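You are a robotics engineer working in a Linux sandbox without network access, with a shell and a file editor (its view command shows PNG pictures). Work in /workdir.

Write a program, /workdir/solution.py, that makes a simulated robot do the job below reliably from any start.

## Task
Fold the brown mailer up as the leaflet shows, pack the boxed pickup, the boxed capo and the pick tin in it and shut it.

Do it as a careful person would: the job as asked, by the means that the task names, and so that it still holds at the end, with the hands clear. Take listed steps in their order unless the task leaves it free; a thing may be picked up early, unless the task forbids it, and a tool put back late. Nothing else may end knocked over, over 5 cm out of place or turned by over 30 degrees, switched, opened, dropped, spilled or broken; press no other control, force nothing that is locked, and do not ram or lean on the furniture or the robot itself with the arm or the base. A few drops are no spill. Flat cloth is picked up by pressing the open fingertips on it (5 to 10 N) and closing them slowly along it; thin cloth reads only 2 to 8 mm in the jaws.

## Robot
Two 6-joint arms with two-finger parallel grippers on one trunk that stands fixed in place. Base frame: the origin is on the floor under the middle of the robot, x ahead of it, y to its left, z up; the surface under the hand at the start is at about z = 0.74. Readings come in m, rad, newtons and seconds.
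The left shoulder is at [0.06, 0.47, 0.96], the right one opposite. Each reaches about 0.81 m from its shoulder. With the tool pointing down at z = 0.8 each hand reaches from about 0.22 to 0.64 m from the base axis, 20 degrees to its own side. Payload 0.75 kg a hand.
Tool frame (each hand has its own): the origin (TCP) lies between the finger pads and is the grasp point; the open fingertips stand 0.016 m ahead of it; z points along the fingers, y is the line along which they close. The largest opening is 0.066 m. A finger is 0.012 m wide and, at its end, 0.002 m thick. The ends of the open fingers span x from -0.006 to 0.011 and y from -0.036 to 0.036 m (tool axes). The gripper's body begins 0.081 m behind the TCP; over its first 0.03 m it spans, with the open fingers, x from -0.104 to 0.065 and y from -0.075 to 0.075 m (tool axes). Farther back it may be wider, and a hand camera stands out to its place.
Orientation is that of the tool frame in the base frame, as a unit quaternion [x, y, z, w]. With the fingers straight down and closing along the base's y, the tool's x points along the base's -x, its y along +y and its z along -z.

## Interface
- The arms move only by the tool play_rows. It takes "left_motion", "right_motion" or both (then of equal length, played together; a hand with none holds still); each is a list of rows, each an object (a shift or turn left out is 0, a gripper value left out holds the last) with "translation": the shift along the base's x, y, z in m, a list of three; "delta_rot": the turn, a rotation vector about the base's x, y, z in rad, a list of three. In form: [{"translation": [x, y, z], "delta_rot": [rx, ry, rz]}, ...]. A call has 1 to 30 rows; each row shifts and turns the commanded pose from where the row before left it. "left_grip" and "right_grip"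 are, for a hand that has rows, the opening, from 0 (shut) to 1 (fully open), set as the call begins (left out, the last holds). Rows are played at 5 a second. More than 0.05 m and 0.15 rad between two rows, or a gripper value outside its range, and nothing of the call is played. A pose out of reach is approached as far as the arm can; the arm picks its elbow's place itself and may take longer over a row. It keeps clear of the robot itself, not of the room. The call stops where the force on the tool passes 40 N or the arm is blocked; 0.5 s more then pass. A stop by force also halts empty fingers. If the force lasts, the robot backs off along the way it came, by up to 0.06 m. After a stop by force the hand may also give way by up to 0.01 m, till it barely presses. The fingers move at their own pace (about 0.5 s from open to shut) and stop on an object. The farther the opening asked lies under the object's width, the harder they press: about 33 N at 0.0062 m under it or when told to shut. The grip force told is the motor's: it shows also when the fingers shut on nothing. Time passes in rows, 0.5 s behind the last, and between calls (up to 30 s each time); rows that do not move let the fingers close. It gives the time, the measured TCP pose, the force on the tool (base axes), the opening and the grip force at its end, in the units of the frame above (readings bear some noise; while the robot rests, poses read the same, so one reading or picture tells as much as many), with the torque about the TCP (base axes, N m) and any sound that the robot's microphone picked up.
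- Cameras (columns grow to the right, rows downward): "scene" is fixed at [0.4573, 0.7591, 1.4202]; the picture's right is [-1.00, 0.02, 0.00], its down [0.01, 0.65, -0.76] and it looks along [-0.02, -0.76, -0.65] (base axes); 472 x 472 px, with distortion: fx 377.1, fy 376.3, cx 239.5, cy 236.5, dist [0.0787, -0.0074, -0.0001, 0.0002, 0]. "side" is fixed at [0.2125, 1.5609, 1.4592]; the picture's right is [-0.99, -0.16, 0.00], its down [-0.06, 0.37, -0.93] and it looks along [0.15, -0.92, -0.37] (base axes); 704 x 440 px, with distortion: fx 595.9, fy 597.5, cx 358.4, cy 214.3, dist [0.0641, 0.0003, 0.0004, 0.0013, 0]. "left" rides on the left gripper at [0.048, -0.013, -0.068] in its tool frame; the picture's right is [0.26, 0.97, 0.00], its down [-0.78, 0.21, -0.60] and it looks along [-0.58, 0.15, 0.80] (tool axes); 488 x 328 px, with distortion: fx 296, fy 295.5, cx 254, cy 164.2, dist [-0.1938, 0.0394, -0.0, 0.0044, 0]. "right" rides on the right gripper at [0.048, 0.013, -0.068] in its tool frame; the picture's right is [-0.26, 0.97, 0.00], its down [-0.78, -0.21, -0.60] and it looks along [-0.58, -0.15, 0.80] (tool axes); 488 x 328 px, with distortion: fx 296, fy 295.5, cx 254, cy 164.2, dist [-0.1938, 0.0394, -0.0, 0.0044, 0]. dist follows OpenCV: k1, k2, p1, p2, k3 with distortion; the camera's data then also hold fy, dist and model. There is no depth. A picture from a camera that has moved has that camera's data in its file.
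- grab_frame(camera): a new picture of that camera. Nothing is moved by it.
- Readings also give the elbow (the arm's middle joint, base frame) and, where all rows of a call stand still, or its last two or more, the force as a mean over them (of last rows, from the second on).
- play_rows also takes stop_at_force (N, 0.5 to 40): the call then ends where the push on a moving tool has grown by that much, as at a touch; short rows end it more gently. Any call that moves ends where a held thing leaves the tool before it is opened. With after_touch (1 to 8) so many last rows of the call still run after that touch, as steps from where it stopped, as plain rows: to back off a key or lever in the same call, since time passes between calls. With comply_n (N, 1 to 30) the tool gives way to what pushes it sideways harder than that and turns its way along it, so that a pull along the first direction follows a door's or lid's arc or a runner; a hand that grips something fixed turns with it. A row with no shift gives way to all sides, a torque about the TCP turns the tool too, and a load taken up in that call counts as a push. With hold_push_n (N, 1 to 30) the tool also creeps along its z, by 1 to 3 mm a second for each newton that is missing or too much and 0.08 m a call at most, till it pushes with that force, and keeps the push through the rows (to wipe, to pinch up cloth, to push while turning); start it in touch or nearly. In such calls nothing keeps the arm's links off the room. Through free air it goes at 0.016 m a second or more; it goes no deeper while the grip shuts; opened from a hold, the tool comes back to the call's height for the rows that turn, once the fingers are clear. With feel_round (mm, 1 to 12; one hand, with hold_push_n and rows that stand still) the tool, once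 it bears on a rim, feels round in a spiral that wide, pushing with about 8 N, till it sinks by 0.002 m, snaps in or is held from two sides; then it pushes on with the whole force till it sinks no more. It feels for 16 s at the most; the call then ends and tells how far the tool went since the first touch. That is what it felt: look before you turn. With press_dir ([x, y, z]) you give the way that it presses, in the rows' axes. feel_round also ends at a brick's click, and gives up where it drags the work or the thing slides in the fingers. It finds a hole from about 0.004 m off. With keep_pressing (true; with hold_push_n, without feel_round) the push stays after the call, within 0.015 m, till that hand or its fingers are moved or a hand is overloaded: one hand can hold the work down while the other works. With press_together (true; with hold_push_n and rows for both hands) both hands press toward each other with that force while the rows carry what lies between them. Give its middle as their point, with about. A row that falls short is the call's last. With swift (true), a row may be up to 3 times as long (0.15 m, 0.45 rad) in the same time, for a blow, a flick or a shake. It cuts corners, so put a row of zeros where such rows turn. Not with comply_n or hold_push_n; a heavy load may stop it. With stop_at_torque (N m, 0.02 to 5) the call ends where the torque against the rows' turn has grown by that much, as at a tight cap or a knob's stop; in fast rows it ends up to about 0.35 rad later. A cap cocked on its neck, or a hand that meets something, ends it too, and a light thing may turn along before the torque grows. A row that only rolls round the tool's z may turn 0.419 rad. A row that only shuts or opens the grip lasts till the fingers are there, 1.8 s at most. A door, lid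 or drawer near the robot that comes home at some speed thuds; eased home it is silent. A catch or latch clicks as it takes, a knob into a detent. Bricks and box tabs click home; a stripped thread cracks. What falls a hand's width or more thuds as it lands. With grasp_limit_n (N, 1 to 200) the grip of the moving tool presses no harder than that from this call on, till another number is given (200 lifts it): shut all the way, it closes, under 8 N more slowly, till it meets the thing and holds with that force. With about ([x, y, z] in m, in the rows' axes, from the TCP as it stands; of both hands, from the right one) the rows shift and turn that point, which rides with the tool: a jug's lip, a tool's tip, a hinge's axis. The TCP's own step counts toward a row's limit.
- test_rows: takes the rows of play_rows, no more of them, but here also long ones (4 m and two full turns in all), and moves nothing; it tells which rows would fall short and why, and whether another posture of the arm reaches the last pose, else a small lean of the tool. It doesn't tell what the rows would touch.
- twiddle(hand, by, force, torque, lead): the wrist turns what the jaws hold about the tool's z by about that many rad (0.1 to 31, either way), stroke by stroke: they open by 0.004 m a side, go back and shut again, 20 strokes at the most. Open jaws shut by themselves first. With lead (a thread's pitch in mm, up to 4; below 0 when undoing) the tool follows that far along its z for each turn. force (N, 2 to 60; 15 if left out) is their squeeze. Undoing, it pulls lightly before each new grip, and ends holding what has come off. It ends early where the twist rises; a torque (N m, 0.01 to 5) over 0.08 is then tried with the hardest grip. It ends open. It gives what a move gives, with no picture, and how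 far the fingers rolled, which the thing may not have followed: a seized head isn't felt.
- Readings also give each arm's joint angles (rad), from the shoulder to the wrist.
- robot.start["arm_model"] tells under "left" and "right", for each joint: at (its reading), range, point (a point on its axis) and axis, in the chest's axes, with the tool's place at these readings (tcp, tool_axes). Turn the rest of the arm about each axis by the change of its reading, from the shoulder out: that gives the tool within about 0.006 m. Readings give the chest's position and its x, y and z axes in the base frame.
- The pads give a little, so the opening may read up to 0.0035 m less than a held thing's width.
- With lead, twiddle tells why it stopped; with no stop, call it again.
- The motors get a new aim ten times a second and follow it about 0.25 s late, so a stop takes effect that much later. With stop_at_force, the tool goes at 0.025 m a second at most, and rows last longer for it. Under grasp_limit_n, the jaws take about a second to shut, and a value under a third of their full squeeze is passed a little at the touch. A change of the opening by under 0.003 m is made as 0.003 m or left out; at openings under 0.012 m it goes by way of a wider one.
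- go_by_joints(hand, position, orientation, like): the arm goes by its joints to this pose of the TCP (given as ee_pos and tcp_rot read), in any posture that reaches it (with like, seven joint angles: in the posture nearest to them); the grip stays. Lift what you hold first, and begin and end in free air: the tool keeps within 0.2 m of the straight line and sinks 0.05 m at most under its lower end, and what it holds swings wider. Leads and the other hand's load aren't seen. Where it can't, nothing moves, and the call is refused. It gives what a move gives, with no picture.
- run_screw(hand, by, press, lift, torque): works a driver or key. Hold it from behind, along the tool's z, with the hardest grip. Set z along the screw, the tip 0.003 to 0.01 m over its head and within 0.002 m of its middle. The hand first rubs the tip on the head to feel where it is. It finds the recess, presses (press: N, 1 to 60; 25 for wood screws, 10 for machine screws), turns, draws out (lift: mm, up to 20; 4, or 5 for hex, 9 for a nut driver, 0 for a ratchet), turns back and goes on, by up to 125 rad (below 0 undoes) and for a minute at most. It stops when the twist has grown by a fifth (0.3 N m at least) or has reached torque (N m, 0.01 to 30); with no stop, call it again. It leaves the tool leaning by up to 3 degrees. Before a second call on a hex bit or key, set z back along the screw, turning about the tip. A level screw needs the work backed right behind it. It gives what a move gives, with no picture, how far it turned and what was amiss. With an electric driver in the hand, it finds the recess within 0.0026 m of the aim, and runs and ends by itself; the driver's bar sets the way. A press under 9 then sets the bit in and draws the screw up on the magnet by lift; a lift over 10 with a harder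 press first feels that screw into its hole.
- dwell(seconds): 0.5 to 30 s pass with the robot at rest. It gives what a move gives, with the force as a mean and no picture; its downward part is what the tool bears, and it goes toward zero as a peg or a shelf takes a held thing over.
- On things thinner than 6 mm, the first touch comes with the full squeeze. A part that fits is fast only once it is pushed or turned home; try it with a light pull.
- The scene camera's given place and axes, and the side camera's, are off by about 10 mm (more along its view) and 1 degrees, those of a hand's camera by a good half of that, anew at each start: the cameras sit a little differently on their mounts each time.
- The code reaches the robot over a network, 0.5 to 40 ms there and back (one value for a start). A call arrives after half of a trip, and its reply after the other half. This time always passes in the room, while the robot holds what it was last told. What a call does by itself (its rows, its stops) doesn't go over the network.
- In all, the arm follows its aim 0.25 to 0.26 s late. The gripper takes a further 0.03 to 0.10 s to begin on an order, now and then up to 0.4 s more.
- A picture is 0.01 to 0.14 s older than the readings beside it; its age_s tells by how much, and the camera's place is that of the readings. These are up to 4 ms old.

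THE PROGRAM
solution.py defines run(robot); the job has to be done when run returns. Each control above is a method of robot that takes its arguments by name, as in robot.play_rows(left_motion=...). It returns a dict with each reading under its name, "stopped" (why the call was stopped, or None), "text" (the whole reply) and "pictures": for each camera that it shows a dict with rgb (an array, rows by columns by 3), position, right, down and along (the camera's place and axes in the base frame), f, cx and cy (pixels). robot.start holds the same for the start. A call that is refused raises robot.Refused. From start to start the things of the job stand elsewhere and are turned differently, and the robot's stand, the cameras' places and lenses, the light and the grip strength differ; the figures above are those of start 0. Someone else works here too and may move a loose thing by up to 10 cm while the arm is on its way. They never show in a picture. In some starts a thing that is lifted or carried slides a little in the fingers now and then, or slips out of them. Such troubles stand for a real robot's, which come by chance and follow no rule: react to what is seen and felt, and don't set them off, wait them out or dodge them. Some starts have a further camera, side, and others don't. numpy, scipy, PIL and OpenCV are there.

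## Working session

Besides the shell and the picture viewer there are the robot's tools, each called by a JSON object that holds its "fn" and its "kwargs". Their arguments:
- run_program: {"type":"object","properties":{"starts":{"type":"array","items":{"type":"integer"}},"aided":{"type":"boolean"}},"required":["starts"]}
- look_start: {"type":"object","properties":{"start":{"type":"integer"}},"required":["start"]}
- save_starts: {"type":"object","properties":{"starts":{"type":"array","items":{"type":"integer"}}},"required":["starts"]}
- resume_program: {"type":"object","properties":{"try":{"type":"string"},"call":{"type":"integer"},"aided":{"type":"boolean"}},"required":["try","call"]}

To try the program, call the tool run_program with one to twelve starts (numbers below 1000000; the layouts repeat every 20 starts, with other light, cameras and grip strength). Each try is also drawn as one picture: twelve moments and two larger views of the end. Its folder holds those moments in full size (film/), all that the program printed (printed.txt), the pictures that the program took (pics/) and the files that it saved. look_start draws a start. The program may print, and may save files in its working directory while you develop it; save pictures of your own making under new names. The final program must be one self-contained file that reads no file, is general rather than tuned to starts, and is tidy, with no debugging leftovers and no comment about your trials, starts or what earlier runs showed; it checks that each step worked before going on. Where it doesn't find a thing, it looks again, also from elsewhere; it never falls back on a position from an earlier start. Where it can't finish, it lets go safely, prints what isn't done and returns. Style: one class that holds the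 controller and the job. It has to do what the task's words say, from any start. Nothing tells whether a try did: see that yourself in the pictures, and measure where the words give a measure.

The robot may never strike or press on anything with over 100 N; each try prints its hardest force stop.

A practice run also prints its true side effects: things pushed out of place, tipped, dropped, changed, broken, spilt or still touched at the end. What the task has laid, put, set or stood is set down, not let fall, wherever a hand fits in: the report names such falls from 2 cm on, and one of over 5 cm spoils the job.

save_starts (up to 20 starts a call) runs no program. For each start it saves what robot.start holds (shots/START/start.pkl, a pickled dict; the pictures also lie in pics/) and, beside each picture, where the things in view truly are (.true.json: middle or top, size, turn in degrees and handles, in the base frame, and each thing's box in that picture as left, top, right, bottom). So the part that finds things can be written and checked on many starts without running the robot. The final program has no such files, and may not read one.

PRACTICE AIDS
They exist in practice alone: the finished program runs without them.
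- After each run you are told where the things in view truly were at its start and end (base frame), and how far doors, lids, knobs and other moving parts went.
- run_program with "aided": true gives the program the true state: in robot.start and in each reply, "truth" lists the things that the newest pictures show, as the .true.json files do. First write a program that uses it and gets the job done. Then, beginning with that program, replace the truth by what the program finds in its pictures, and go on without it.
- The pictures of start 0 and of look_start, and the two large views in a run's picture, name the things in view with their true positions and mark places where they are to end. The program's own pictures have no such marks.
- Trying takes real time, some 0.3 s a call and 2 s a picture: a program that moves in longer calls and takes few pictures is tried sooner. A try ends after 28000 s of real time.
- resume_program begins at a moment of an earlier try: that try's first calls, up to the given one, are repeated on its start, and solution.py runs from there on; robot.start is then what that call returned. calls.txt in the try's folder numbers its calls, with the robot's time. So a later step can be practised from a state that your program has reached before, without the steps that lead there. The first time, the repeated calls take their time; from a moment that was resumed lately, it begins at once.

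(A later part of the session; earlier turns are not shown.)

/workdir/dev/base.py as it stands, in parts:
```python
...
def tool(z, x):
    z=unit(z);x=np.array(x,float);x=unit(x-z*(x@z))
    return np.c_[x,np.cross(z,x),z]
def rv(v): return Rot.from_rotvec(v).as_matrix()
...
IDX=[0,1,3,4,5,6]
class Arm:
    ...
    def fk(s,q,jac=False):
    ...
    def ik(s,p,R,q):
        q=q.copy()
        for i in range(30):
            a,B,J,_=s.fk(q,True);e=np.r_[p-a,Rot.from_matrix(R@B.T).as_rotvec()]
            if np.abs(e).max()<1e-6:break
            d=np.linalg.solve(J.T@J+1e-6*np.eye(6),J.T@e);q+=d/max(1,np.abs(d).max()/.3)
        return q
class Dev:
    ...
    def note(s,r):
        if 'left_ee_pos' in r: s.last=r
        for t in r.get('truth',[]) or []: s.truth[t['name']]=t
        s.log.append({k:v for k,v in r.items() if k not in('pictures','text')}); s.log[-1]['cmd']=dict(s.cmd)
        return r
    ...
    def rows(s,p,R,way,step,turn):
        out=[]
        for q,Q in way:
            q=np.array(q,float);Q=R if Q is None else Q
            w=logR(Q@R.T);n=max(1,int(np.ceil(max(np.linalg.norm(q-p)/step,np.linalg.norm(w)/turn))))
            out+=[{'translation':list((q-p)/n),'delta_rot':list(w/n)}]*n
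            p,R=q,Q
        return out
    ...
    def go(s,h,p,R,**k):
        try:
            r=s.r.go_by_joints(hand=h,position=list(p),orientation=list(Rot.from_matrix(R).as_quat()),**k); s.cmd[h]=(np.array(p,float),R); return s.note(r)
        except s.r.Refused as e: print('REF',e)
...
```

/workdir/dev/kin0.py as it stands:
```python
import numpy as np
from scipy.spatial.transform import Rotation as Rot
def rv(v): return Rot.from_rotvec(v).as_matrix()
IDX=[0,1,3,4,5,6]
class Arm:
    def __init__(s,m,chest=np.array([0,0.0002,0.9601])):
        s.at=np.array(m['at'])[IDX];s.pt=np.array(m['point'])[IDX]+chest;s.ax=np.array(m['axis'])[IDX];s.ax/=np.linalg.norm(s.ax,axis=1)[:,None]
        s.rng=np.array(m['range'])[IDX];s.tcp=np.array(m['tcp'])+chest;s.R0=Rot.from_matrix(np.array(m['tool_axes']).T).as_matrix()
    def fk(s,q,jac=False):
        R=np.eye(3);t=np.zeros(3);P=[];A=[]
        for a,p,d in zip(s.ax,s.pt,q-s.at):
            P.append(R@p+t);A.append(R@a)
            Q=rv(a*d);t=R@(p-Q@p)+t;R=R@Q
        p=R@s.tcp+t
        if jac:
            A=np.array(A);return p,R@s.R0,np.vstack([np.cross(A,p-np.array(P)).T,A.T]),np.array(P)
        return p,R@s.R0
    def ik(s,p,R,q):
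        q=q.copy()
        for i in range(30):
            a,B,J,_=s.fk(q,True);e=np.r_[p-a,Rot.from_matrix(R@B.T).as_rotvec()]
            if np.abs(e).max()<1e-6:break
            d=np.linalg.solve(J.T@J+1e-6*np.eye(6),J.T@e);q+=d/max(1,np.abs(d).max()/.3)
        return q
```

{"fn": "run_program", "kwargs": {"starts": [33], "aided": true}}

```text
start 33: the program ran to its end; ended at 56 s after 50 calls; force stops 0; side effects: order box is still touched; picture: runs/008_start33/film.png
truly, at the start (base frame, m): brown mailer middle [0.318, 0.037, 0.741], turned -68.0 degrees; boxed pickup middle [0.357, -0.29, 0.76], turned -87.0 degrees; brown mailer inside top [0.321, 0.038, 0.743], turned -68.0 degrees; boxed capo middle [0.511, -0.283, 0.758], turned -87.0 degrees; pick tin middle [0.434, -0.286, 0.757], turned -87.0 degrees; brown mailer back wall middle [0.407, 0.073, 0.741], turned to -0.0 degrees (shut 90.0, open 0.0); brown mailer front wall middle [0.229, 0.001, 0.741], turned to 0.0 degrees (shut 90.0, open 0.0); brown mailer right outer wall middle [0.369, -0.091, 0.741], turned to 0.0 degrees (shut 90.0, open 0.0); brown mailer right back ear middle [0.453, -0.046, 0.741], turned to 0.0 degrees (shut 90.0, open 0.0); brown mailer left back ear middle [0.358, 0.19, 0.741], turned to 0.0 degrees (shut 90.0, open 0.0); brown mailer left outer wall middle [0.266, 0.165, 0.741], turned to 0.0 degrees (shut 90.0, open 0.0); brown mailer lid middle [0.495, 0.108, 0.741], turned to -0.0 degrees (shut 90.0, open 0.0); brown mailer right wall top middle [0.383, -0.126, 0.741], turned to 0.0 degrees (shut 90.0, open 0.0); brown mailer right front ear middle [0.277, -0.117, 0.741], turned to -0.0 degrees (shut 90.0, open 0.0); red goods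 board middle [0.432, -0.287, 0.744], turned -87.0 degrees; brown mailer left front ear middle [0.182, 0.12, 0.741], turned to -0.0 degrees (shut 90.0, open 0.0)
truly, at the end (base frame, m): brown mailer middle [0.349, 0.07, 0.741], turned -79.0 degrees; boxed pickup middle [0.357, -0.29, 0.76], turned -87.0 degrees; brown mailer inside top [0.353, 0.071, 0.743], turned -79.0 degrees; boxed capo middle [0.511, -0.283, 0.758], turned -87.0 degrees; pick tin middle [0.434, -0.286, 0.757], turned -87.0 degrees; brown mailer right outer wall middle [0.376, -0.065, 0.741], turned to 0.0 degrees (shut 90.0, open 0.0); brown mailer right wall top middle [0.383, -0.102, 0.741], turned to 0.0 degrees (shut 90.0, open 0.0); brown mailer right back ear middle [0.466, -0.036, 0.742], turned to 0.0 degrees (shut 90.0, open 0.0); brown mailer left inner wall middle [0.307, 0.279, 0.742], turned to -0.0 degrees (shut 90.0, open 0.0); brown mailer back wall middle [0.443, 0.089, 0.741], turned to 0.0 degrees (shut 90.0, open 0.0); brown mailer right front ear middle [0.281, -0.073, 0.742], turned to 0.0 degrees (shut 90.0, open 0.0); brown mailer front wall middle [0.255, 0.052, 0.742], turned to 0.0 degrees (shut 90.0, open 0.0); brown mailer left wall top middle [0.314, 0.243, 0.741], turned to 0.0 degrees (shut 90.0, open 0.0); brown mailer right inner wall middle [0.39, -0.139, 0.742], turned to -0.0 degrees (shut 90.0, open 0.0); brown mailer left outer wall middle [0.322, 0.206, 0.741], turned to -0.0 degrees (shut 90.0, open 0.0); brown mailer left front ear middle [0.231, 0.177, 0.742], turned to 0.0 degrees (shut 90.0, open 0.0)
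truly, parts that move: brown mailer back wall turns from 90 (shut) to 0 (open) degrees: -0 at the start, -0 to -0 on the way, 0 at the end; brown mailer front wall turns from 90 (shut) to 0 (open) degrees: 0 at the start, 0 to 0 on the way, 0 at the end; brown mailer right outer wall turns from 90 (shut) to 0 (open) degrees: 0 at the start, 0 to 0 on the way, 0 at the end; brown mailer right back ear turns from 90 (shut) to 0 (open) degrees: 0 at the start, 0 to 0 on the way, 0 at the end; brown mailer left back ear turns from 90 (shut) to 0 (open) degrees: 0 at the start, 0 to 0 on the way, 0 at the end; brown mailer left outer wall turns from 90 (shut) to 0 (open) degrees: 0 at the start, 0 to 0 on the way, -0 at the end; brown mailer lid turns from 90 (shut) to 0 (open) degrees: -0 at the start, -0 to -0 on the way, 0 at the end; brown mailer right wall top turns from 90 (shut) to 0 (open) degrees: 0 at the start, 0 to 0 on the way, 0 at the end
 l [-98.7   0.2   4.7] err [ 2.2 -0.1  0.1] F [-5. -1.  8.]
 l [-104.2   11.9    4. ] err [ 0.9 -6.9 -0.6] F [-5. -7.  8.]
drag [0.344, 0.063, 0.741] -78.0 0 
up [0.345, 0.064, 0.742] -79.0 0 
 r [59.4  0.5  6.2] err [-2.2  2.8 -0.2] F [ 2. -3. 14.]
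hold [0.347, 0.066, 0.741] -79.0 0 
 l [-251.5   -0.2    6.5] err [ 0.5 -0.2 -0.5] F [-1.  0. -5.]
 l [-251.     0.8    5.4] err [ 1.   0.8 -0.1] F [-2. -2.  2.]
down [0.347, 0.066, 0.741] -79.0 0 
 r [59.3  0.6  6.3] err [ 2.7  2.9 -0. ] F [ 4. -6. 11.]
 l [-251.     0.9    5.4] err [ 1.   0.9 -0.1] F [-1. -2.  1.]
push [0.347, 0.066, 0.741] -79.0 0 
 r [59.2  0.7  6.1] err [ 7.6  3.1 -0.3] F [ 10. -10.  16.]
 l [-250.9    1.     5.4] err [ 1.1  1.  -0.1] F [-1. -2.  0.]
push [0.347, 0.066, 0.741] -79.0 0 
 r [58.4  1.1  6. ] err [ 9.1  5.  -0.3] F [11. -9. 16.]
 l [-248.2   -0.4    5.4] err [ 1.1  1.1 -0.1] F [-1. -1. -1.]
push [0.348, 0.069, 0.741] -79.0 0 
8 l [-242.     0.4   19.4] err [5.5 2.  4.5] F [-1. -1. -7.]
8 [0.348, 0.069, 0.741] -79.0 0 
16 l [-239.5   -0.3   29.1] err [5.  1.4 4.9] F [-0. -0. -7.]
16 [0.348, 0.07, 0.741] -79.0 0 
30 l [-234.    -1.    45.4] err [4.1 0.7 6. ] F [-1. -1. -6.]
30 [0.348, 0.07, 0.741] -79.0 0 
45 l [-223.3   -1.    59.2] err [3.9 0.8 5.7] F [-0.  0. -7.]
45 [0.348, 0.07, 0.741] -79.0 0 
60 l [-209.6   -1.3   70.2] err [3.8 1.4 5.9] F [ 0. -0. -8.]
60 [0.349, 0.07, 0.741] -79.0 0 
top [0.349, 0.07, 0.741] -79.0 0 
free [0.349, 0.07, 0.741] -79.0 0 
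10s [0.349, 0.07, 0.741] -79.0 0
```

```bash
cd /workdir; cat > dev/e5.py <<'E'
def main(d):
    rng=np.random.default_rng(1)
    D0=tool([0,0,-1],[-1,0,0])
    d.go('left',[0.33,0.3,0.95],D0);d.go('right',[0.33,-0.3,0.95],D0)
    def both(rows):
        n=max(len(r) for r in rows.values());z={'translation':[0,0,0],'delta_rot':[0,0,0]}
        for h in rows:
            rows[h]=rows[h]+[z]*(n-len(rows[h]));p,R=d.cmd[h]
            for w in rows[h]: p=p+w['translation'];R=rv(w['delta_rot'])@R
            d.cmd[h]=(p,R)
        r=d.note(d.r.play_rows(left_motion=rows['left'],right_motion=rows['right']))
        if r['stopped']:print(r['stopped'])
    for k in range(16):
        Q={};rows={}
        for h,sg in(('left',1),('right',-1)):
            while 1:
                p=np.array([rng.uniform(.3,.52),sg*rng.uniform(.1,.32),rng.uniform(.83,.9)])
                R=rv([rng.uniform(-.9,.1)*sg,rng.uniform(-.6,.2),0])@rv([0,0,rng.uniform(-1.2,1.2)])@D0
                A=d.arm[h];q=A.ik(p,R,np.array(d.last[h+'_joint angles'])[IDX])
                if np.linalg.norm(A.fk(q)[0]-p)<1e-3 and q[2]>0.3 and .4<q[4]<2.1 and abs(q[5])<2.9:break
            Q[h]=q;rows[h]=d.rows(*d.cmd[h],[(p,R)],.03,.12)
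        both(rows)
        s=np.array([1,1,-1,1,1,1])*rng.choice([-1,1],6);s[2]=-s[1]
        for u in (.04,.045,.05,.04,.03,.02,.01,.005,0,-.005,.005,.015,.025,.03,.035):
            both({h:d.rows(*d.cmd[h],[d.arm[h].fk(Q[h]+s*u)],.03,.12) for h in Q});d.log[-1].update(k=k,u=u,s=s,qc={h:Q[h]+s*u for h in Q})
E
cat dev/base.py dev/ctl.py dev/e5.py > solution.py
cat > tmp/fr4.py <<'E'
import sys;sys.path.insert(0,'dev')
from kin0 import *;import pickle,glob
np.set_printoptions(precision=1,suppress=True,linewidth=200)
for run in sorted(glob.glob('runs/009*')):
 L=pickle.load(open(f'{run}/log.pkl','rb'))
 for h in ['left','right']:
  A=Arm(L[0]['arm_model'][h]);S=[l for l in L if 'k' in l];E=[]
  for l in S:
    qm=A.ik(np.array(l[h+'_ee_pos']),Rot.from_quat(l[h+'_tcp_rot']).as_matrix(),l['qc'][h]);E.append((l['qc'][h]-qm)*1000)
  E=np.array(E).reshape(16,15,6);s=np.array([l['s'] for l in S[::15]]);Q=np.array([l['qc'][h] for l in S[::15]])
  if h=='left' and run[-2:]=='33':
    for k in (0,1):print(E[k].T.round(0).astype(int))
  up=E[:,[1,2,13,14]].mean(1);dn=E[:,7:10].mean(1);b=(up-dn)/2*s;c=(up+dn)/2
  print(run,h,'b',b.mean(0),b.std(0),'c',c.mean(0),c.std(0))
  G=[]
  for q in Q:
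    t,T,J,P=A.fk(q,True);g=lambda c,j:np.cross(J[3:,j],c-P[j])[2]
    G.append([[1,g(t-.1*T[:,2],j),g(P[3],j)*(j<3)] for j in range(6)])
  G=np.array(G)
  for j in (1,2,3,4):
    x=np.linalg.lstsq(G[:,j],c[:,j],rcond=1e-3)[0];y=np.linalg.lstsq(G[:,j,:2],b[:,j],rcond=1e-3)[0];print('  ',j,x,'res',(c[:,j]-G[:,j]@x).std().round(1),'b',y,(b[:,j]-G[:,j,:2]@y).std().round(1))
E
```

```text
(no output)
```

{"fn": "run_program", "kwargs": {"starts": [33,4]}}

```text
start 33: the program ran to its end; ended at 227 s after 258 calls; force stops 0; side effects: none; picture: runs/009_start33/film.png
truly, at the start (base frame, m): brown mailer middle [0.318, 0.037, 0.741], turned -68.0 degrees; boxed pickup middle [0.357, -0.29, 0.76], turned -87.0 degrees; brown mailer inside top [0.321, 0.038, 0.743], turned -68.0 degrees; boxed capo middle [0.511, -0.283, 0.758], turned -87.0 degrees; pick tin middle [0.434, -0.286, 0.757], turned -87.0 degrees; brown mailer back wall middle [0.407, 0.073, 0.741], turned to -0.0 degrees (shut 90.0, open 0.0); brown mailer front wall middle [0.229, 0.001, 0.741], turned to 0.0 degrees (shut 90.0, open 0.0); brown mailer right outer wall middle [0.369, -0.091, 0.741], turned to 0.0 degrees (shut 90.0, open 0.0); brown mailer right back ear middle [0.453, -0.046, 0.741], turned to 0.0 degrees (shut 90.0, open 0.0); brown mailer left back ear middle [0.358, 0.19, 0.741], turned to 0.0 degrees (shut 90.0, open 0.0); brown mailer left outer wall middle [0.266, 0.165, 0.741], turned to 0.0 degrees (shut 90.0, open 0.0); brown mailer lid middle [0.495, 0.108, 0.741], turned to -0.0 degrees (shut 90.0, open 0.0); brown mailer right wall top middle [0.383, -0.126, 0.741], turned to 0.0 degrees (shut 90.0, open 0.0); brown mailer right front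 ear middle [0.277, -0.117, 0.741], turned to -0.0 degrees (shut 90.0, open 0.0); red goods board middle [0.432, -0.287, 0.744], turned -87.0 degrees; brown mailer left front ear middle [0.182, 0.12, 0.741], turned to -0.0 degrees (shut 90.0, open 0.0)
truly, at the end (base frame, m): brown mailer middle [0.318, 0.037, 0.741], turned -68.0 degrees; boxed pickup middle [0.357, -0.29, 0.76], turned -87.0 degrees; brown mailer inside top [0.321, 0.038, 0.743], turned -68.0 degrees; boxed capo middle [0.511, -0.283, 0.758], turned -87.0 degrees; pick tin middle [0.434, -0.286, 0.757], turned -87.0 degrees; brown mailer right front ear middle [0.277, -0.117, 0.741], turned to -0.0 degrees (shut 90.0, open 0.0); brown mailer left lid wing middle [0.451, 0.217, 0.741], turned to 0.0 degrees (shut 90.0, open 0.0); brown mailer right outer wall middle [0.369, -0.091, 0.741], turned to 0.0 degrees (shut 90.0, open 0.0); brown mailer right wall top middle [0.383, -0.126, 0.741], turned to 0.0 degrees (shut 90.0, open 0.0); brown mailer right inner wall middle [0.397, -0.161, 0.741], turned to 0.0 degrees (shut 90.0, open 0.0); brown mailer left back ear middle [0.358, 0.19, 0.741], turned to 0.0 degrees (shut 90.0, open 0.0); brown mailer front wall middle [0.229, 0.001, 0.741], turned to 0.0 degrees (shut 90.0, open 0.0); brown mailer lid middle [0.495, 0.108, 0.741], turned to -0.0 degrees (shut 90.0, open 0.0); brown mailer tuck flap middle [0.579, 0.141, 0.741], turned to -0.0 degrees (shut 90.0, open 0.0); brown mailer right back ear middle [0.453, -0.046, 0.741], turned to 0.0 degrees (shut 90.0, open 0.0); brown mailer back wall middle [0.407, 0.073, 0.741], turned to -0.0 degrees (shut 90.0, open 0.0)
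truly, parts that move: brown mailer back wall turns from 90 (shut) to 0 (open) degrees: -0 at the start, -0 to -0 on the way, -0 at the end; brown mailer front wall turns from 90 (shut) to 0 (open) degrees: 0 at the start, 0 to 0 on the way, 0 at the end; brown mailer right outer wall turns from 90 (shut) to 0 (open) degrees: 0 at the start, 0 to 0 on the way, 0 at the end; brown mailer right back ear turns from 90 (shut) to 0 (open) degrees: 0 at the start, 0 to 0 on the way, 0 at the end; brown mailer left back ear turns from 90 (shut) to 0 (open) degrees: 0 at the start, 0 to 0 on the way, 0 at the end; brown mailer left outer wall turns from 90 (shut) to 0 (open) degrees: 0 at the start, 0 to 0 on the way, 0 at the end; brown mailer lid turns from 90 (shut) to 0 (open) degrees: -0 at the start, -0 to -0 on the way, -0 at the end; brown mailer right wall top turns from 90 (shut) to 0 (open) degrees: 0 at the start, 0 to 0 on the way, 0 at the end

start 4: the program ran to its end; ended at 221 s after 258 calls; force stops 0; side effects: none; picture: runs/009_start4/film.png
truly, at the start (base frame, m): brown mailer middle [0.401, 0.32, 0.741], turned -100.0 degrees; boxed pickup middle [0.428, -0.061, 0.76], turned 154.0 degrees; brown mailer inside top [0.405, 0.32, 0.743], turned -100.0 degrees; boxed capo middle [0.361, -0.2, 0.758], turned 154.0 degrees; pick tin middle [0.395, -0.13, 0.757], turned 154.0 degrees; red goods board middle [0.396, -0.128, 0.744], turned 154.0 degrees; brown mailer front wall middle [0.307, 0.338, 0.741], turned to 0.0 degrees (shut 90.0, open 0.0); brown mailer right outer wall middle [0.377, 0.185, 0.741], turned to 0.0 degrees (shut 90.0, open 0.0); brown mailer right front ear middle [0.285, 0.212, 0.741], turned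 to -0.0 degrees (shut 90.0, open 0.0); brown mailer right wall top middle [0.37, 0.147, 0.741], turned to 0.0 degrees (shut 90.0, open 0.0); brown mailer back wall middle [0.496, 0.303, 0.741], turned to -0.0 degrees (shut 90.0, open 0.0); brown mailer right back ear middle [0.472, 0.178, 0.741], turned to 0.0 degrees (shut 90.0, open 0.0); brown mailer right inner wall middle [0.363, 0.111, 0.741], turned to 0.0 degrees (shut 90.0, open 0.0); brown mailer left front ear middle [0.331, 0.463, 0.741], turned to -0.0 degrees (shut 90.0, open 0.0); brown mailer left outer wall middle [0.426, 0.456, 0.741], turned to 0.0 degrees (shut 90.0, open 0.0); brown mailer left back ear middle [0.517, 0.429, 0.741], turned to 0.0 degrees (shut 90.0, open 0.0)
truly, at the end (base frame, m): brown mailer middle [0.401, 0.32, 0.741], turned -100.0 degrees; boxed pickup middle [0.428, -0.061, 0.76], turned 154.0 degrees; brown mailer inside top [0.405, 0.32, 0.743], turned -100.0 degrees; boxed capo middle [0.361, -0.2, 0.758], turned 154.0 degrees; pick tin middle [0.395, -0.13, 0.757], turned 154.0 degrees; brown mailer back wall middle [0.496, 0.303, 0.741], turned to -0.0 degrees (shut 90.0, open 0.0); brown mailer right back ear middle [0.472, 0.178, 0.741], turned to 0.0 degrees (shut 90.0, open 0.0); red goods board middle [0.396, -0.128, 0.744], turned 154.0 degrees; brown mailer lid middle [0.589, 0.286, 0.741], turned to -0.0 degrees (shut 90.0, open 0.0); brown mailer right outer wall middle [0.377, 0.185, 0.741], turned to 0.0 degrees (shut 90.0, open 0.0); brown mailer right lid wing middle [0.568, 0.17, 0.741], turned to 0.0 degrees (shut 90.0, open 0.0); brown mailer right wall top middle [0.37, 0.147, 0.741], turned to 0.0 degrees (shut 90.0, open 0.0); brown mailer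 left back ear middle [0.517, 0.429, 0.741], turned to 0.0 degrees (shut 90.0, open 0.0); brown mailer front wall middle [0.307, 0.338, 0.741], turned to 0.0 degrees (shut 90.0, open 0.0); brown mailer right inner wall middle [0.363, 0.111, 0.741], turned to 0.0 degrees (shut 90.0, open 0.0); brown mailer right front ear middle [0.285, 0.212, 0.741], turned to -0.0 degrees (shut 90.0, open 0.0)
truly, parts that move: brown mailer front wall turns from 90 (shut) to 0 (open) degrees: 0 at the start, 0 to 0 on the way, 0 at the end; brown mailer right outer wall turns from 90 (shut) to 0 (open) degrees: 0 at the start, 0 to 0 on the way, 0 at the end; brown mailer right front ear turns from 90 (shut) to 0 (open) degrees: -0 at the start, -0 to -0 on the way, -0 at the end; brown mailer right wall top turns from 90 (shut) to 0 (open) degrees: 0 at the start, 0 to 0 on the way, 0 at the end; brown mailer back wall turns from 90 (shut) to 0 (open) degrees: -0 at the start, -0 to -0 on the way, -0 at the end; brown mailer right back ear turns from 90 (shut) to 0 (open) degrees: 0 at the start, 0 to 0 on the way, 0 at the end; brown mailer right inner wall turns from 90 (shut) to 0 (open) degrees: 0 at the start, 0 to 0 on the way, 0 at the end; brown mailer left front ear turns from 90 (shut) to 0 (open) degrees: -0 at the start, -0 to -0 on the way, -0 at the end
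```

```bash
cd /workdir; python3 tmp/fr4.py
```

```text
[[  1  -3   1  -1  -2   0  -6  -6  -3  -4   1   3   5   5   5]
 [-33 -31 -32 -21 -11  -4  -6  -2  -5  -2 -12 -23 -26 -23 -23]
 [  2   2   6  -7 -13 -14 -16 -19 -12 -16  -7   3   0   0  -3]
 [  9  15   3 -12  -8 -10   3   8  -2   1   3  -3  -1   0   1]
 [  0  -2  -4   7   3   7   5   8  -2   2  -1  -8  -1  -3   2]
 [-13 -19  -6  12   9  10  -3  -6   4  -4  -5   3   0  -4   0]]
[[ -4  -3  -2   3   4   3   1   4   5   2  -6  -6  -2  -2  -4]
 [-23 -27 -26 -15  -5  -6  -3  -4  -5  -5 -16 -26 -35 -31 -27]
 [ -6  -1   2  -9 -18 -13 -19 -15 -13 -14  -3   2   4   1   0]
 [  4   1   3  -1  -6  -5   2  -5  -6  -7   5   3   4   0   4]
 [ 12   3   4  -6   1  -6   0   3  -3  -4   6   7   2   5   6]
 [  2   3   5  -2  -2  -3  -3  -2   0  -3  -4   2   8   6   0]]
runs/009_start33 left b [ 3.1 12.3  7.7  3.   2.8  2.4] [0.8 1.8 0.8 1.5 1.  2.5] c [ -1.2 -17.5  -4.9   1.6   0.3  -1.8] [1.3 2.8 2.4 3.5 2.3 3.5]
   1 [-4.1 11.4 29.9] res 1.5 b [  0.6 -29.1] 0.6
   2 [ 15.7  94.3 -21.7] res 1.7 b [7.7 0.3] 0.8
   3 [ 1.1 25.2  0. ] res 3.5 b [  3.3 -17.9] 1.5
   4 [-0.1 46.4  0. ] res 1.9 b [2.7 5.3] 1.0
runs/009_start33 right b [ 2.9 12.8  6.8  2.5  3.4  3.5] [0.8 1.7 1.1 1.3 1.2 2.2] c [  1.5 -17.5  -7.1   1.8   0.5  -0.8] [1.  3.8 2.6 3.5 2.3 2.4]
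   1 [ 8.  39.7 25. ] res 1.5 b [ -0.4 -30.6] 0.4
   2 [-28.  -57.3 -36.6] res 2.3 b [7.7 3.5] 1.1
   3 [ 0.3 86.6  0. ] res 2.4 b [ 2.3 11.1] 1.3
   4 [ 0.4 25.7  0. ] res 2.3 b [3.4 0.3] 1.2
runs/009_start4 left b [ 2.  12.2  7.1  2.2  3.4  2.3] [1.  2.4 1.5 3.2 1.1 2.9] c [ -1.4 -17.6  -4.    1.4  -0.8  -1.5] [1.5 2.5 1.7 2.9 2.3 3.1]
   1 [-3.  29.1  9.6] res 1.0 b [ -3.  -38.1] 0.8
   2 [  8.4  62.  -22.3] res 1.4 b [ 6.3 -3.2] 1.5
   3 [-0.3 87.5  0. ] res 2.4 b [ 2.  12.5] 3.2
   4 [-1.3 65.7  0. ] res 1.3 b [ 3.4 -6.3] 1.1
runs/009_start4 right b [ 3.2 13.1  7.7  2.9  4.3  3.1] [0.7 1.9 1.6 2.  1.5 2.3] c [  0.9 -17.3  -7.2   2.    0.3  -1.2] [0.8 4.4 3.  3.8 2.3 3.3]
   1 [ 7.5 16.9 52.7] res 2.3 b [  0.1 -30.1] 1.0
   2 [-29.8 -54.4 -51.9] res 2.7 b [  0.6 -27. ] 1.6
   3 [ 0.5 83.7  0. ] res 2.8 b [ 3.  -4.1] 2.0
   4 [ 0.  61.9  0. ] res 1.9 b [ 4.3 -8.1] 1.5
```

```bash
cd /workdir && ls && cat dev/base.py && cat dev/ctl.py
```

```text
dev
pics
runs
shots
solution.py
start0
tmp
import numpy as np, cv2, time, pickle
from scipy.spatial.transform import Rotation as Rot
np.set_printoptions(precision=4,suppress=True,linewidth=200)
def unit(v):
    v=np.array(v,float); return v/np.linalg.norm(v)
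def tool(z, x):
    z=unit(z);x=np.array(x,float);x=unit(x-z*(x@z))
    return np.c_[x,np.cross(z,x),z]
def rv(v): return Rot.from_rotvec(v).as_matrix()
def logR(R): return Rot.from_matrix(R).as_rotvec()
IDX=[0,1,3,4,5,6]
class Arm:
    def __init__(s,m,chest=np.array([0,0.0002,0.9601])):
        s.at=np.array(m['at'])[IDX];s.pt=np.array(m['point'])[IDX]+chest;s.ax=np.array(m['axis'])[IDX];s.ax/=np.linalg.norm(s.ax,axis=1)[:,None]
        s.rng=np.array(m['range'])[IDX];s.tcp=np.array(m['tcp'])+chest;s.R0=Rot.from_matrix(np.array(m['tool_axes']).T).as_matrix()
    def fk(s,q,jac=False):
        R=np.eye(3);t=np.zeros(3);P=[];A=[]
        for a,p,d in zip(s.ax,s.pt,q-s.at):
            P.append(R@p+t);A.append(R@a)
            Q=rv(a*d);t=R@(p-Q@p)+t;R=R@Q
        p=R@s.tcp+t
        if jac:
            A=np.array(A);return p,R@s.R0,np.vstack([np.cross(A,p-np.array(P)).T,A.T]),np.array(P)
        return p,R@s.R0
    def ik(s,p,R,q):
        q=q.copy()
        for i in range(30):
            a,B,J,_=s.fk(q,True);e=np.r_[p-a,Rot.from_matrix(R@B.T).as_rotvec()]
            if np.abs(e).max()<1e-6:break
            d=np.linalg.solve(J.T@J+1e-6*np.eye(6),J.T@e);q+=d/max(1,np.abs(d).max()/.3)
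        return q
class Dev:
    def __init__(s,robot):
        s.r=robot; s.cmd={}; s.arm={h:Arm(robot.start['arm_model'][h]) for h in('left','right')}; s.last=robot.start; s.truth={}; s.log=[]; s.note(robot.start); s.n=0
    def note(s,r):
        if 'left_ee_pos' in r: s.last=r
        for t in r.get('truth',[]) or []: s.truth[t['name']]=t
        s.log.append({k:v for k,v in r.items() if k not in('pictures','text')}); s.log[-1]['cmd']=dict(s.cmd)
        return r
    def pose(s,h):
        return np.array(s.last[h+'_ee_pos']),Rot.from_quat(s.last[h+'_tcp_rot']).as_matrix()
    def rows(s,p,R,way,step,turn):
        out=[]
        for q,Q in way:
            q=np.array(q,float);Q=R if Q is None else Q
            w=logR(Q@R.T);n=max(1,int(np.ceil(max(np.linalg.norm(q-p)/step,np.linalg.norm(w)/turn))))
            out+=[{'translation':list((q-p)/n),'delta_rot':list(w/n)}]*n
            p,R=q,Q
        return out
    def play(s,h,rows,grip=None,**k):
        for i in range(0,len(rows),30):
            a={h+'_motion':rows[i:i+30]}
            if grip is not None:a[h+'_grip']=grip
            if h in s.cmd:
                p,R=s.cmd[h]
                for w in rows[i:i+30]: p=p+w['translation'];R=rv(w['delta_rot'])@R
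                s.cmd[h]=(p,R)
            r=s.note(s.r.play_rows(**a,**k))
            if r['stopped']: print('STOP',h,r['stopped'][:90]);s.cmd[h]=s.pose(h);break
        return r
    def move(s,h,way,grip=None,step=0.03,turn=0.12,**k):
        return s.play(h,s.rows(*s.cmd.get(h,s.pose(h)),way,step,turn),grip,**k)
    def by(s,h,d,n=1,w=(0,0,0),**k):
        return s.play(h,[{'translation':list(np.array(d)/n),'delta_rot':list(np.array(w)/n)}]*n,**k)
    def go(s,h,p,R,**k):
        try:
            r=s.r.go_by_joints(hand=h,position=list(p),orientation=list(Rot.from_matrix(R).as_quat()),**k); s.cmd[h]=(np.array(p,float),R); return s.note(r)
        except s.r.Refused as e: print('REF',e)
    def pic(s,c):
        r=s.note(s.r.grab_frame(camera=c)); p=r['pictures'][c]
        s.log[-1]['pic']=(c,p); return p
    def show(s,h,tag=''):
        print(tag,h,np.array(s.last[h+'_ee_pos']),'F',s.last[h+'_contact_force'],'w',s.last[h+'_gripper_width'])
    def save(s): pickle.dump(s.log,open('log.pkl','wb'))
    def box(s):
        m=s.truth['brown mailer'];a=np.radians(m['yaw'])
        return np.r_[m['centre'][:2],0.74],rv([0,0,a])
    def angles(s):
        return {k[13:]:t['now'] for k,t in s.truth.items() if 'now' in t}
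BAND=np.array([.002,.0145,.008,.0035,.004,.0035])
TIP=np.array([0.0025,0,0.016])
STIFF=np.array([75,265,227,14,37,14.])
class Ctl(Dev):
    def setup(s,dq):
        s.dq={h:np.radians(v) for h,v in dq.items()};s.bias={};s.push={'left':np.zeros(3),'right':np.zeros(3)};s.off={'left':TIP,'right':TIP};s.side={};s.goal={}
        for h,sg in(('left',1),('right',-1)):
            s.go(h,[0.33,0.3*sg,0.95],tool([0,0,-1],[-1,0,0]))
            s.side[h]=np.zeros(6);s.bias[h]=np.zeros(6);s.goal[h]=s.tip(h);s.learn(h,1)
    def q(s,h): return s.arm[h].ik(*s.pose(h),np.array(s.last[h+'_joint angles'])[IDX])
    def tip(s,h):
        p,R=s.arm[h].fk(s.q(h)+s.dq[h]);return p+R@s.off[h],R
    def use(s,h,off):
        p,R=s.goal[h];s.goal[h]=(p+R@(off-s.off[h]),R);s.off[h]=off
    def sag(s,h,q):
        t,T,J,P=s.arm[h].fk(q,True);g=np.cross(J[3:].T,t-.1*T[:,2]-P)[:,2]
        return g*np.array([0,.045,.025,.08,.06,0])+np.cross(J[3:].T,t+T@s.off[h]-P)@s.push[h]/STIFF
    def learn(s,h,gain):
        q=s.q(h);qc=s.arm[h].ik(*s.cmd[h],q)
        s.bias[h]+=gain*(qc-q-s.sag(h,q)-BAND*s.side[h]-s.bias[h])
    def plan(s,h,way,step,turn,start=None):
        TIP=s.off[h];A=s.arm[h];p,R=start or s.goal[h];q=s.q(h);c=s.cmd[h];rows=[];side=s.side[h].copy()
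        q=A.ik(p-R@TIP,R,q+s.dq[h])-s.dq[h]
        for a,B in way:
            a=np.array(a,float);B=R if B is None else B
            w=logR(B@R.T);n=max(1,int(np.ceil(max(np.linalg.norm(a-p)/step,np.linalg.norm(w)/turn))))
            for u in np.arange(1,n+1)/n:
                T=rv(w*u)@R;t=p+u*(a-p)-T@TIP
                qn=A.ik(t,T,q+s.dq[h])
                if np.linalg.norm(A.fk(qn)[0]-t)>1e-3 or (qn<A.rng[:,0]).any() or (qn>A.rng[:,1]).any():raise Exception(f'UNREACH {h} {t} {qn}')
                qn=qn-s.dq[h]
                side=np.clip(side+(qn-q)/0.002,-1,1);q=qn
                cn=A.fk(q+s.sag(h,q)+s.bias[h]+BAND*side)
                rows.append({'translation':list(cn[0]-c[0]),'delta_rot':list(logR(cn[1]@c[1].T))});c=cn
            p,R=a,B
        s.side[h]=side;s.goal[h]=(p,R)
        return rows
    def mv(s,h,way,grip=None,step=0.025,turn=0.1,fix=0,**k):
        r=s.play(h,s.plan(h,way,step,turn),grip,**k)
        for i in range(fix):
            e=np.linalg.norm(s.tip(h)[0]-s.goal[h][0])
            if e<0.0008:break
            s.learn(h,0.8);r=s.play(h,s.plan(h,[s.goal[h]],step,turn,s.tip(h)))
        return r
    def both(s,wl,wr,step=0.02,turn=0.1,**k):
        a=s.plan('left',wl,step,turn);b=s.plan('right',wr,step,turn);z={'translation':[0,0,0],'delta_rot':[0,0,0]}
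        n=max(len(a),len(b));a+=[z]*(n-len(a));b+=[z]*(n-len(b))
        for i in range(0,n,30):
            for h,rows in(('left',a),('right',b)):
                p,R=s.cmd[h]
                for w in rows[i:i+30]: p=p+w['translation'];R=rv(w['delta_rot'])@R
                s.cmd[h]=(p,R)
            r=s.note(s.r.play_rows(left_motion=a[i:i+30],right_motion=b[i:i+30],**k))
            if r['stopped']:print('STOP',r['stopped'])
    def st(s,h,tag=''):
        o,M=s.box();p=s.tip(h)[0]
        print(tag,h[0],(M.T@(p-o)*1000).round(1),'err',(M.T@(p-s.goal[h][0])*1000).round(1),'F',(M.T@s.last[h+'_contact_force']).round(0))
    def look(s,tag,*cams):
        seen={}
        for c in cams:
            s.pic(c);s.log[-1]['tag']=tag
            for t in s.log[-1].get('truth',[]):
                if 'now' in t:seen[''.join(w[0] for w in t['name'].split()[2:])]=t['now']
        m=s.truth['brown mailer']
        print(tag,m['centre'],m['yaw'],m['tilt'],' '.join(f'{k}={v:.0f}' for k,v in seen.items() if abs(v)>.5))
DQ33={'left':[.5,.3,-.4,-2.1,.5,.7],'right':[.3,0,-.1,-1.4,1.4,.6]}
def press(d,h,f,depth=0.003):
    p,R=d.goal[h];z=d.tip(h)[0][2];d.learn(h,.8)
    for i in range(12):
        p=p-[0,0,.003];d.mv(h,[(p,R)],step=.003)
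        if d.tip(h)[0][2]-p[2]>depth:break
    d.goal[h]=(np.r_[p[:2],d.tip(h)[0][2]],R);d.push[h]=np.array([0,0,-f]);d.mv(h,[d.goal[h]])
def unpress(d,h,up=.03):
    d.push[h]=np.zeros(3);d.mv(h,[d.goal[h],(d.goal[h][0]+[0,0,up],None)],step=.01)
def run(robot):
    global D
    D=Ctl(robot)
    try: main(D)
    finally: D.save()
```

```bash
cd /workdir && cat dev/e4.py && cat dev/sheet.py && ls runs && cat dev/vis0.py
```

```text
def main(d):
    d.setup(DQ33)
    o,M=d.box();W=lambda *p:o+M@(np.array(p)/1000);T=lambda z,x:M@tool(z,x)
    # turn the blank by dragging it at the front left ear
    d.mv('left',[(W(-100,0,60),T([0,0,-1],[0,-1,0])),(W(-100,0,10),None)],grip=0,fix=1)
    press(d,'left',6);d.st('left')
    d.mv('left',[(d.goal['left'][0]+[.06,.04,0],rv([0,0,-.38])@d.goal['left'][1])],step=.005,turn=.03);d.st('left');d.look('drag','scene')
    unpress(d,'left');d.mv('left',[([.33,.3,.85],None)]);d.look('up','scene')
    o,M=d.box()
    Rr=T([-.5,0,-1],[-1,0,0])
    d.mv('right',[(W(60,0,60),Rr),(W(60,0,10),Rr)],grip=0,fix=1)
    press(d,'right',8);d.st('right');d.look('hold','scene');o,M=d.box()
    Rl=T([1,0,-1.7],[0,-1,0])
    d.use('left',TIP+[0,-0.034*np.sign(Rl[2,1]),0])
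    d.mv('left',[(W(-252,0,80),Rl),(W(-252,0,7),Rl)],grip=1,fix=3);d.st('left')
    press(d,'left',1,.0015);d.st('left');d.look('down','left')
    for i in range(3):
        d.mv('right',[(d.goal['right'][0]+M@[-.005,0,0],None)],step=.003);d.st('right');d.st('left');d.look('push','left')
    p0=M.T@(d.tip('left')[0]-o)*1000;d.push['left']=M@[2,0,0]
    for a in (8,16,30,45,60):
        a_=np.radians(a)
        d.mv('left',[(W(p0[0]+68-68*np.cos(a_),0,p0[2]+68*np.sin(a_)),Rl)],step=.003);d.st('left',a);d.look(a,'left')
    d.look('top','scene','side');d.push['left']=np.zeros(3)
    d.mv('left',[(W(-176-90*np.cos(a_),0,90*np.sin(a_)),Rl),(W(-260,0,80),Rl)],step=.005);d.look('free','left','scene')
    d.note(d.r.dwell(seconds=10));d.look('10s','left','side')
import sys,pickle,cv2,numpy as np,glob
run=sorted(glob.glob(f'/workdir/runs/{sys.argv[1]}*'))[0]
L=pickle.load(open(run+'/log.pkl','rb'))
P=[(l.get('tag',''),)+l['pic'] for l in L if 'pic' in l]
sel=eval('P['+sys.argv[2]+']') if len(sys.argv)>2 and ':' in sys.argv[2] else [P[int(i)] for i in sys.argv[2].split(',')] if len(sys.argv)>2 and sys.argv[2][0].isdigit() else [p for p in P if len(sys.argv)<3 or p[1] in sys.argv[2]]
sys.path.insert(0,'/workdir/dev');from vis0 import proj
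out=[];W,H=480,360
for tag,c,p in sel:
    im=p['rgb'][...,::-1]
    if c in('left','right'):im=cv2.resize(cv2.rotate(im,cv2.ROTATE_180),(W,322));im=np.vstack([im,np.zeros((H-322,W,3),np.uint8)])
    else:
        m=[t for l in L for t in l.get('truth',[]) if t['name']=='brown mailer'];ce=np.array(m[-1]['centre'] if m else [.36,.12,.74])+[0.03,0,.05]
        u=proj(p,ce);k=W/(0.62*p['f']/np.linalg.norm(ce-p['position']))
        im=cv2.warpAffine(im,np.array([[k,0,W/2-k*u[0]],[0,k,H/2-k*u[1]]]),(W,H),flags=cv2.INTER_CUBIC)
    im=(255*(im/255.)**.75).astype(np.uint8);cv2.putText(im,f'{tag} {c}',(4,H-8),0,.6,(0,255,255),2);out.append(im)
n=min(4,len(out))
while len(out)%n:out.append(out[0]*0)
cv2.imwrite('/workdir/tmp/a.png',np.vstack([np.hstack(out[i:i+n]) for i in range(0,len(out),n)]))
print(len(P))
002_start0
003_start13
004_start13
004_start33
005_start33
006_start33
007_start33
008_start33
009_start33
009_start4
import numpy as np,cv2,pickle,json,glob
from scipy.spatial.transform import Rotation as Rot
np.set_printoptions(precision=4,suppress=True,linewidth=200)
def rv(v): return Rot.from_rotvec(v).as_matrix()
def campose(p): 
    R=np.c_[p['right'],p['down'],p['along']];U,S,V=np.linalg.svd(R);return np.array(p['position']),U@V
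def proj(p,P,pose=None):
    c,R=pose or campose(p)
    Q=(P-c)@R; z=np.maximum(Q[...,2],1e-3);x=Q[...,0]/z;y=Q[...,1]/z
    k1,k2,p1,p2,k3=p['dist'];r=x*x+y*y;g=1+k1*r+k2*r*r+k3*r**3
    u=p['f']*(x*g+2*p1*x*y+p2*(r+2*x*x))+p['cx'];v=p['fy']*(y*g+p1*(r+2*y*y)+2*p2*x*y)+p['cy']
    bad=(Q[...,2]<1e-2)|(r>2.5)
    return np.stack([np.where(bad,-999,u),np.where(bad,-999,v)],-1)
def rect(p,o,M,res=0.001,pose=None,ext=(-.27,.27,-.15,.33)):
    X,Y=np.meshgrid(np.arange(ext[0],ext[1],res),np.arange(ext[3],ext[2],-res))
    P=np.stack([X,Y,X*0+0.003],-1)@M.T+o
    uv=proj(p,P,pose).astype(np.float32)
    return cv2.remap(p['rgb'],uv[...,0],uv[...,1],cv2.INTER_CUBIC)
def shot(s):
    d=pickle.load(open(f'shots/{s}/start.pkl','rb'));T={}
    for f in glob.glob(f'shots/{s}/pics/*.true.json'):
        for t in json.load(open(f))['things']: T[t['name']]=t
    m=T['brown mailer']
    return d,T,np.r_[m['centre'][:2],.74],rv([0,0,np.radians(m['yaw'])])
```

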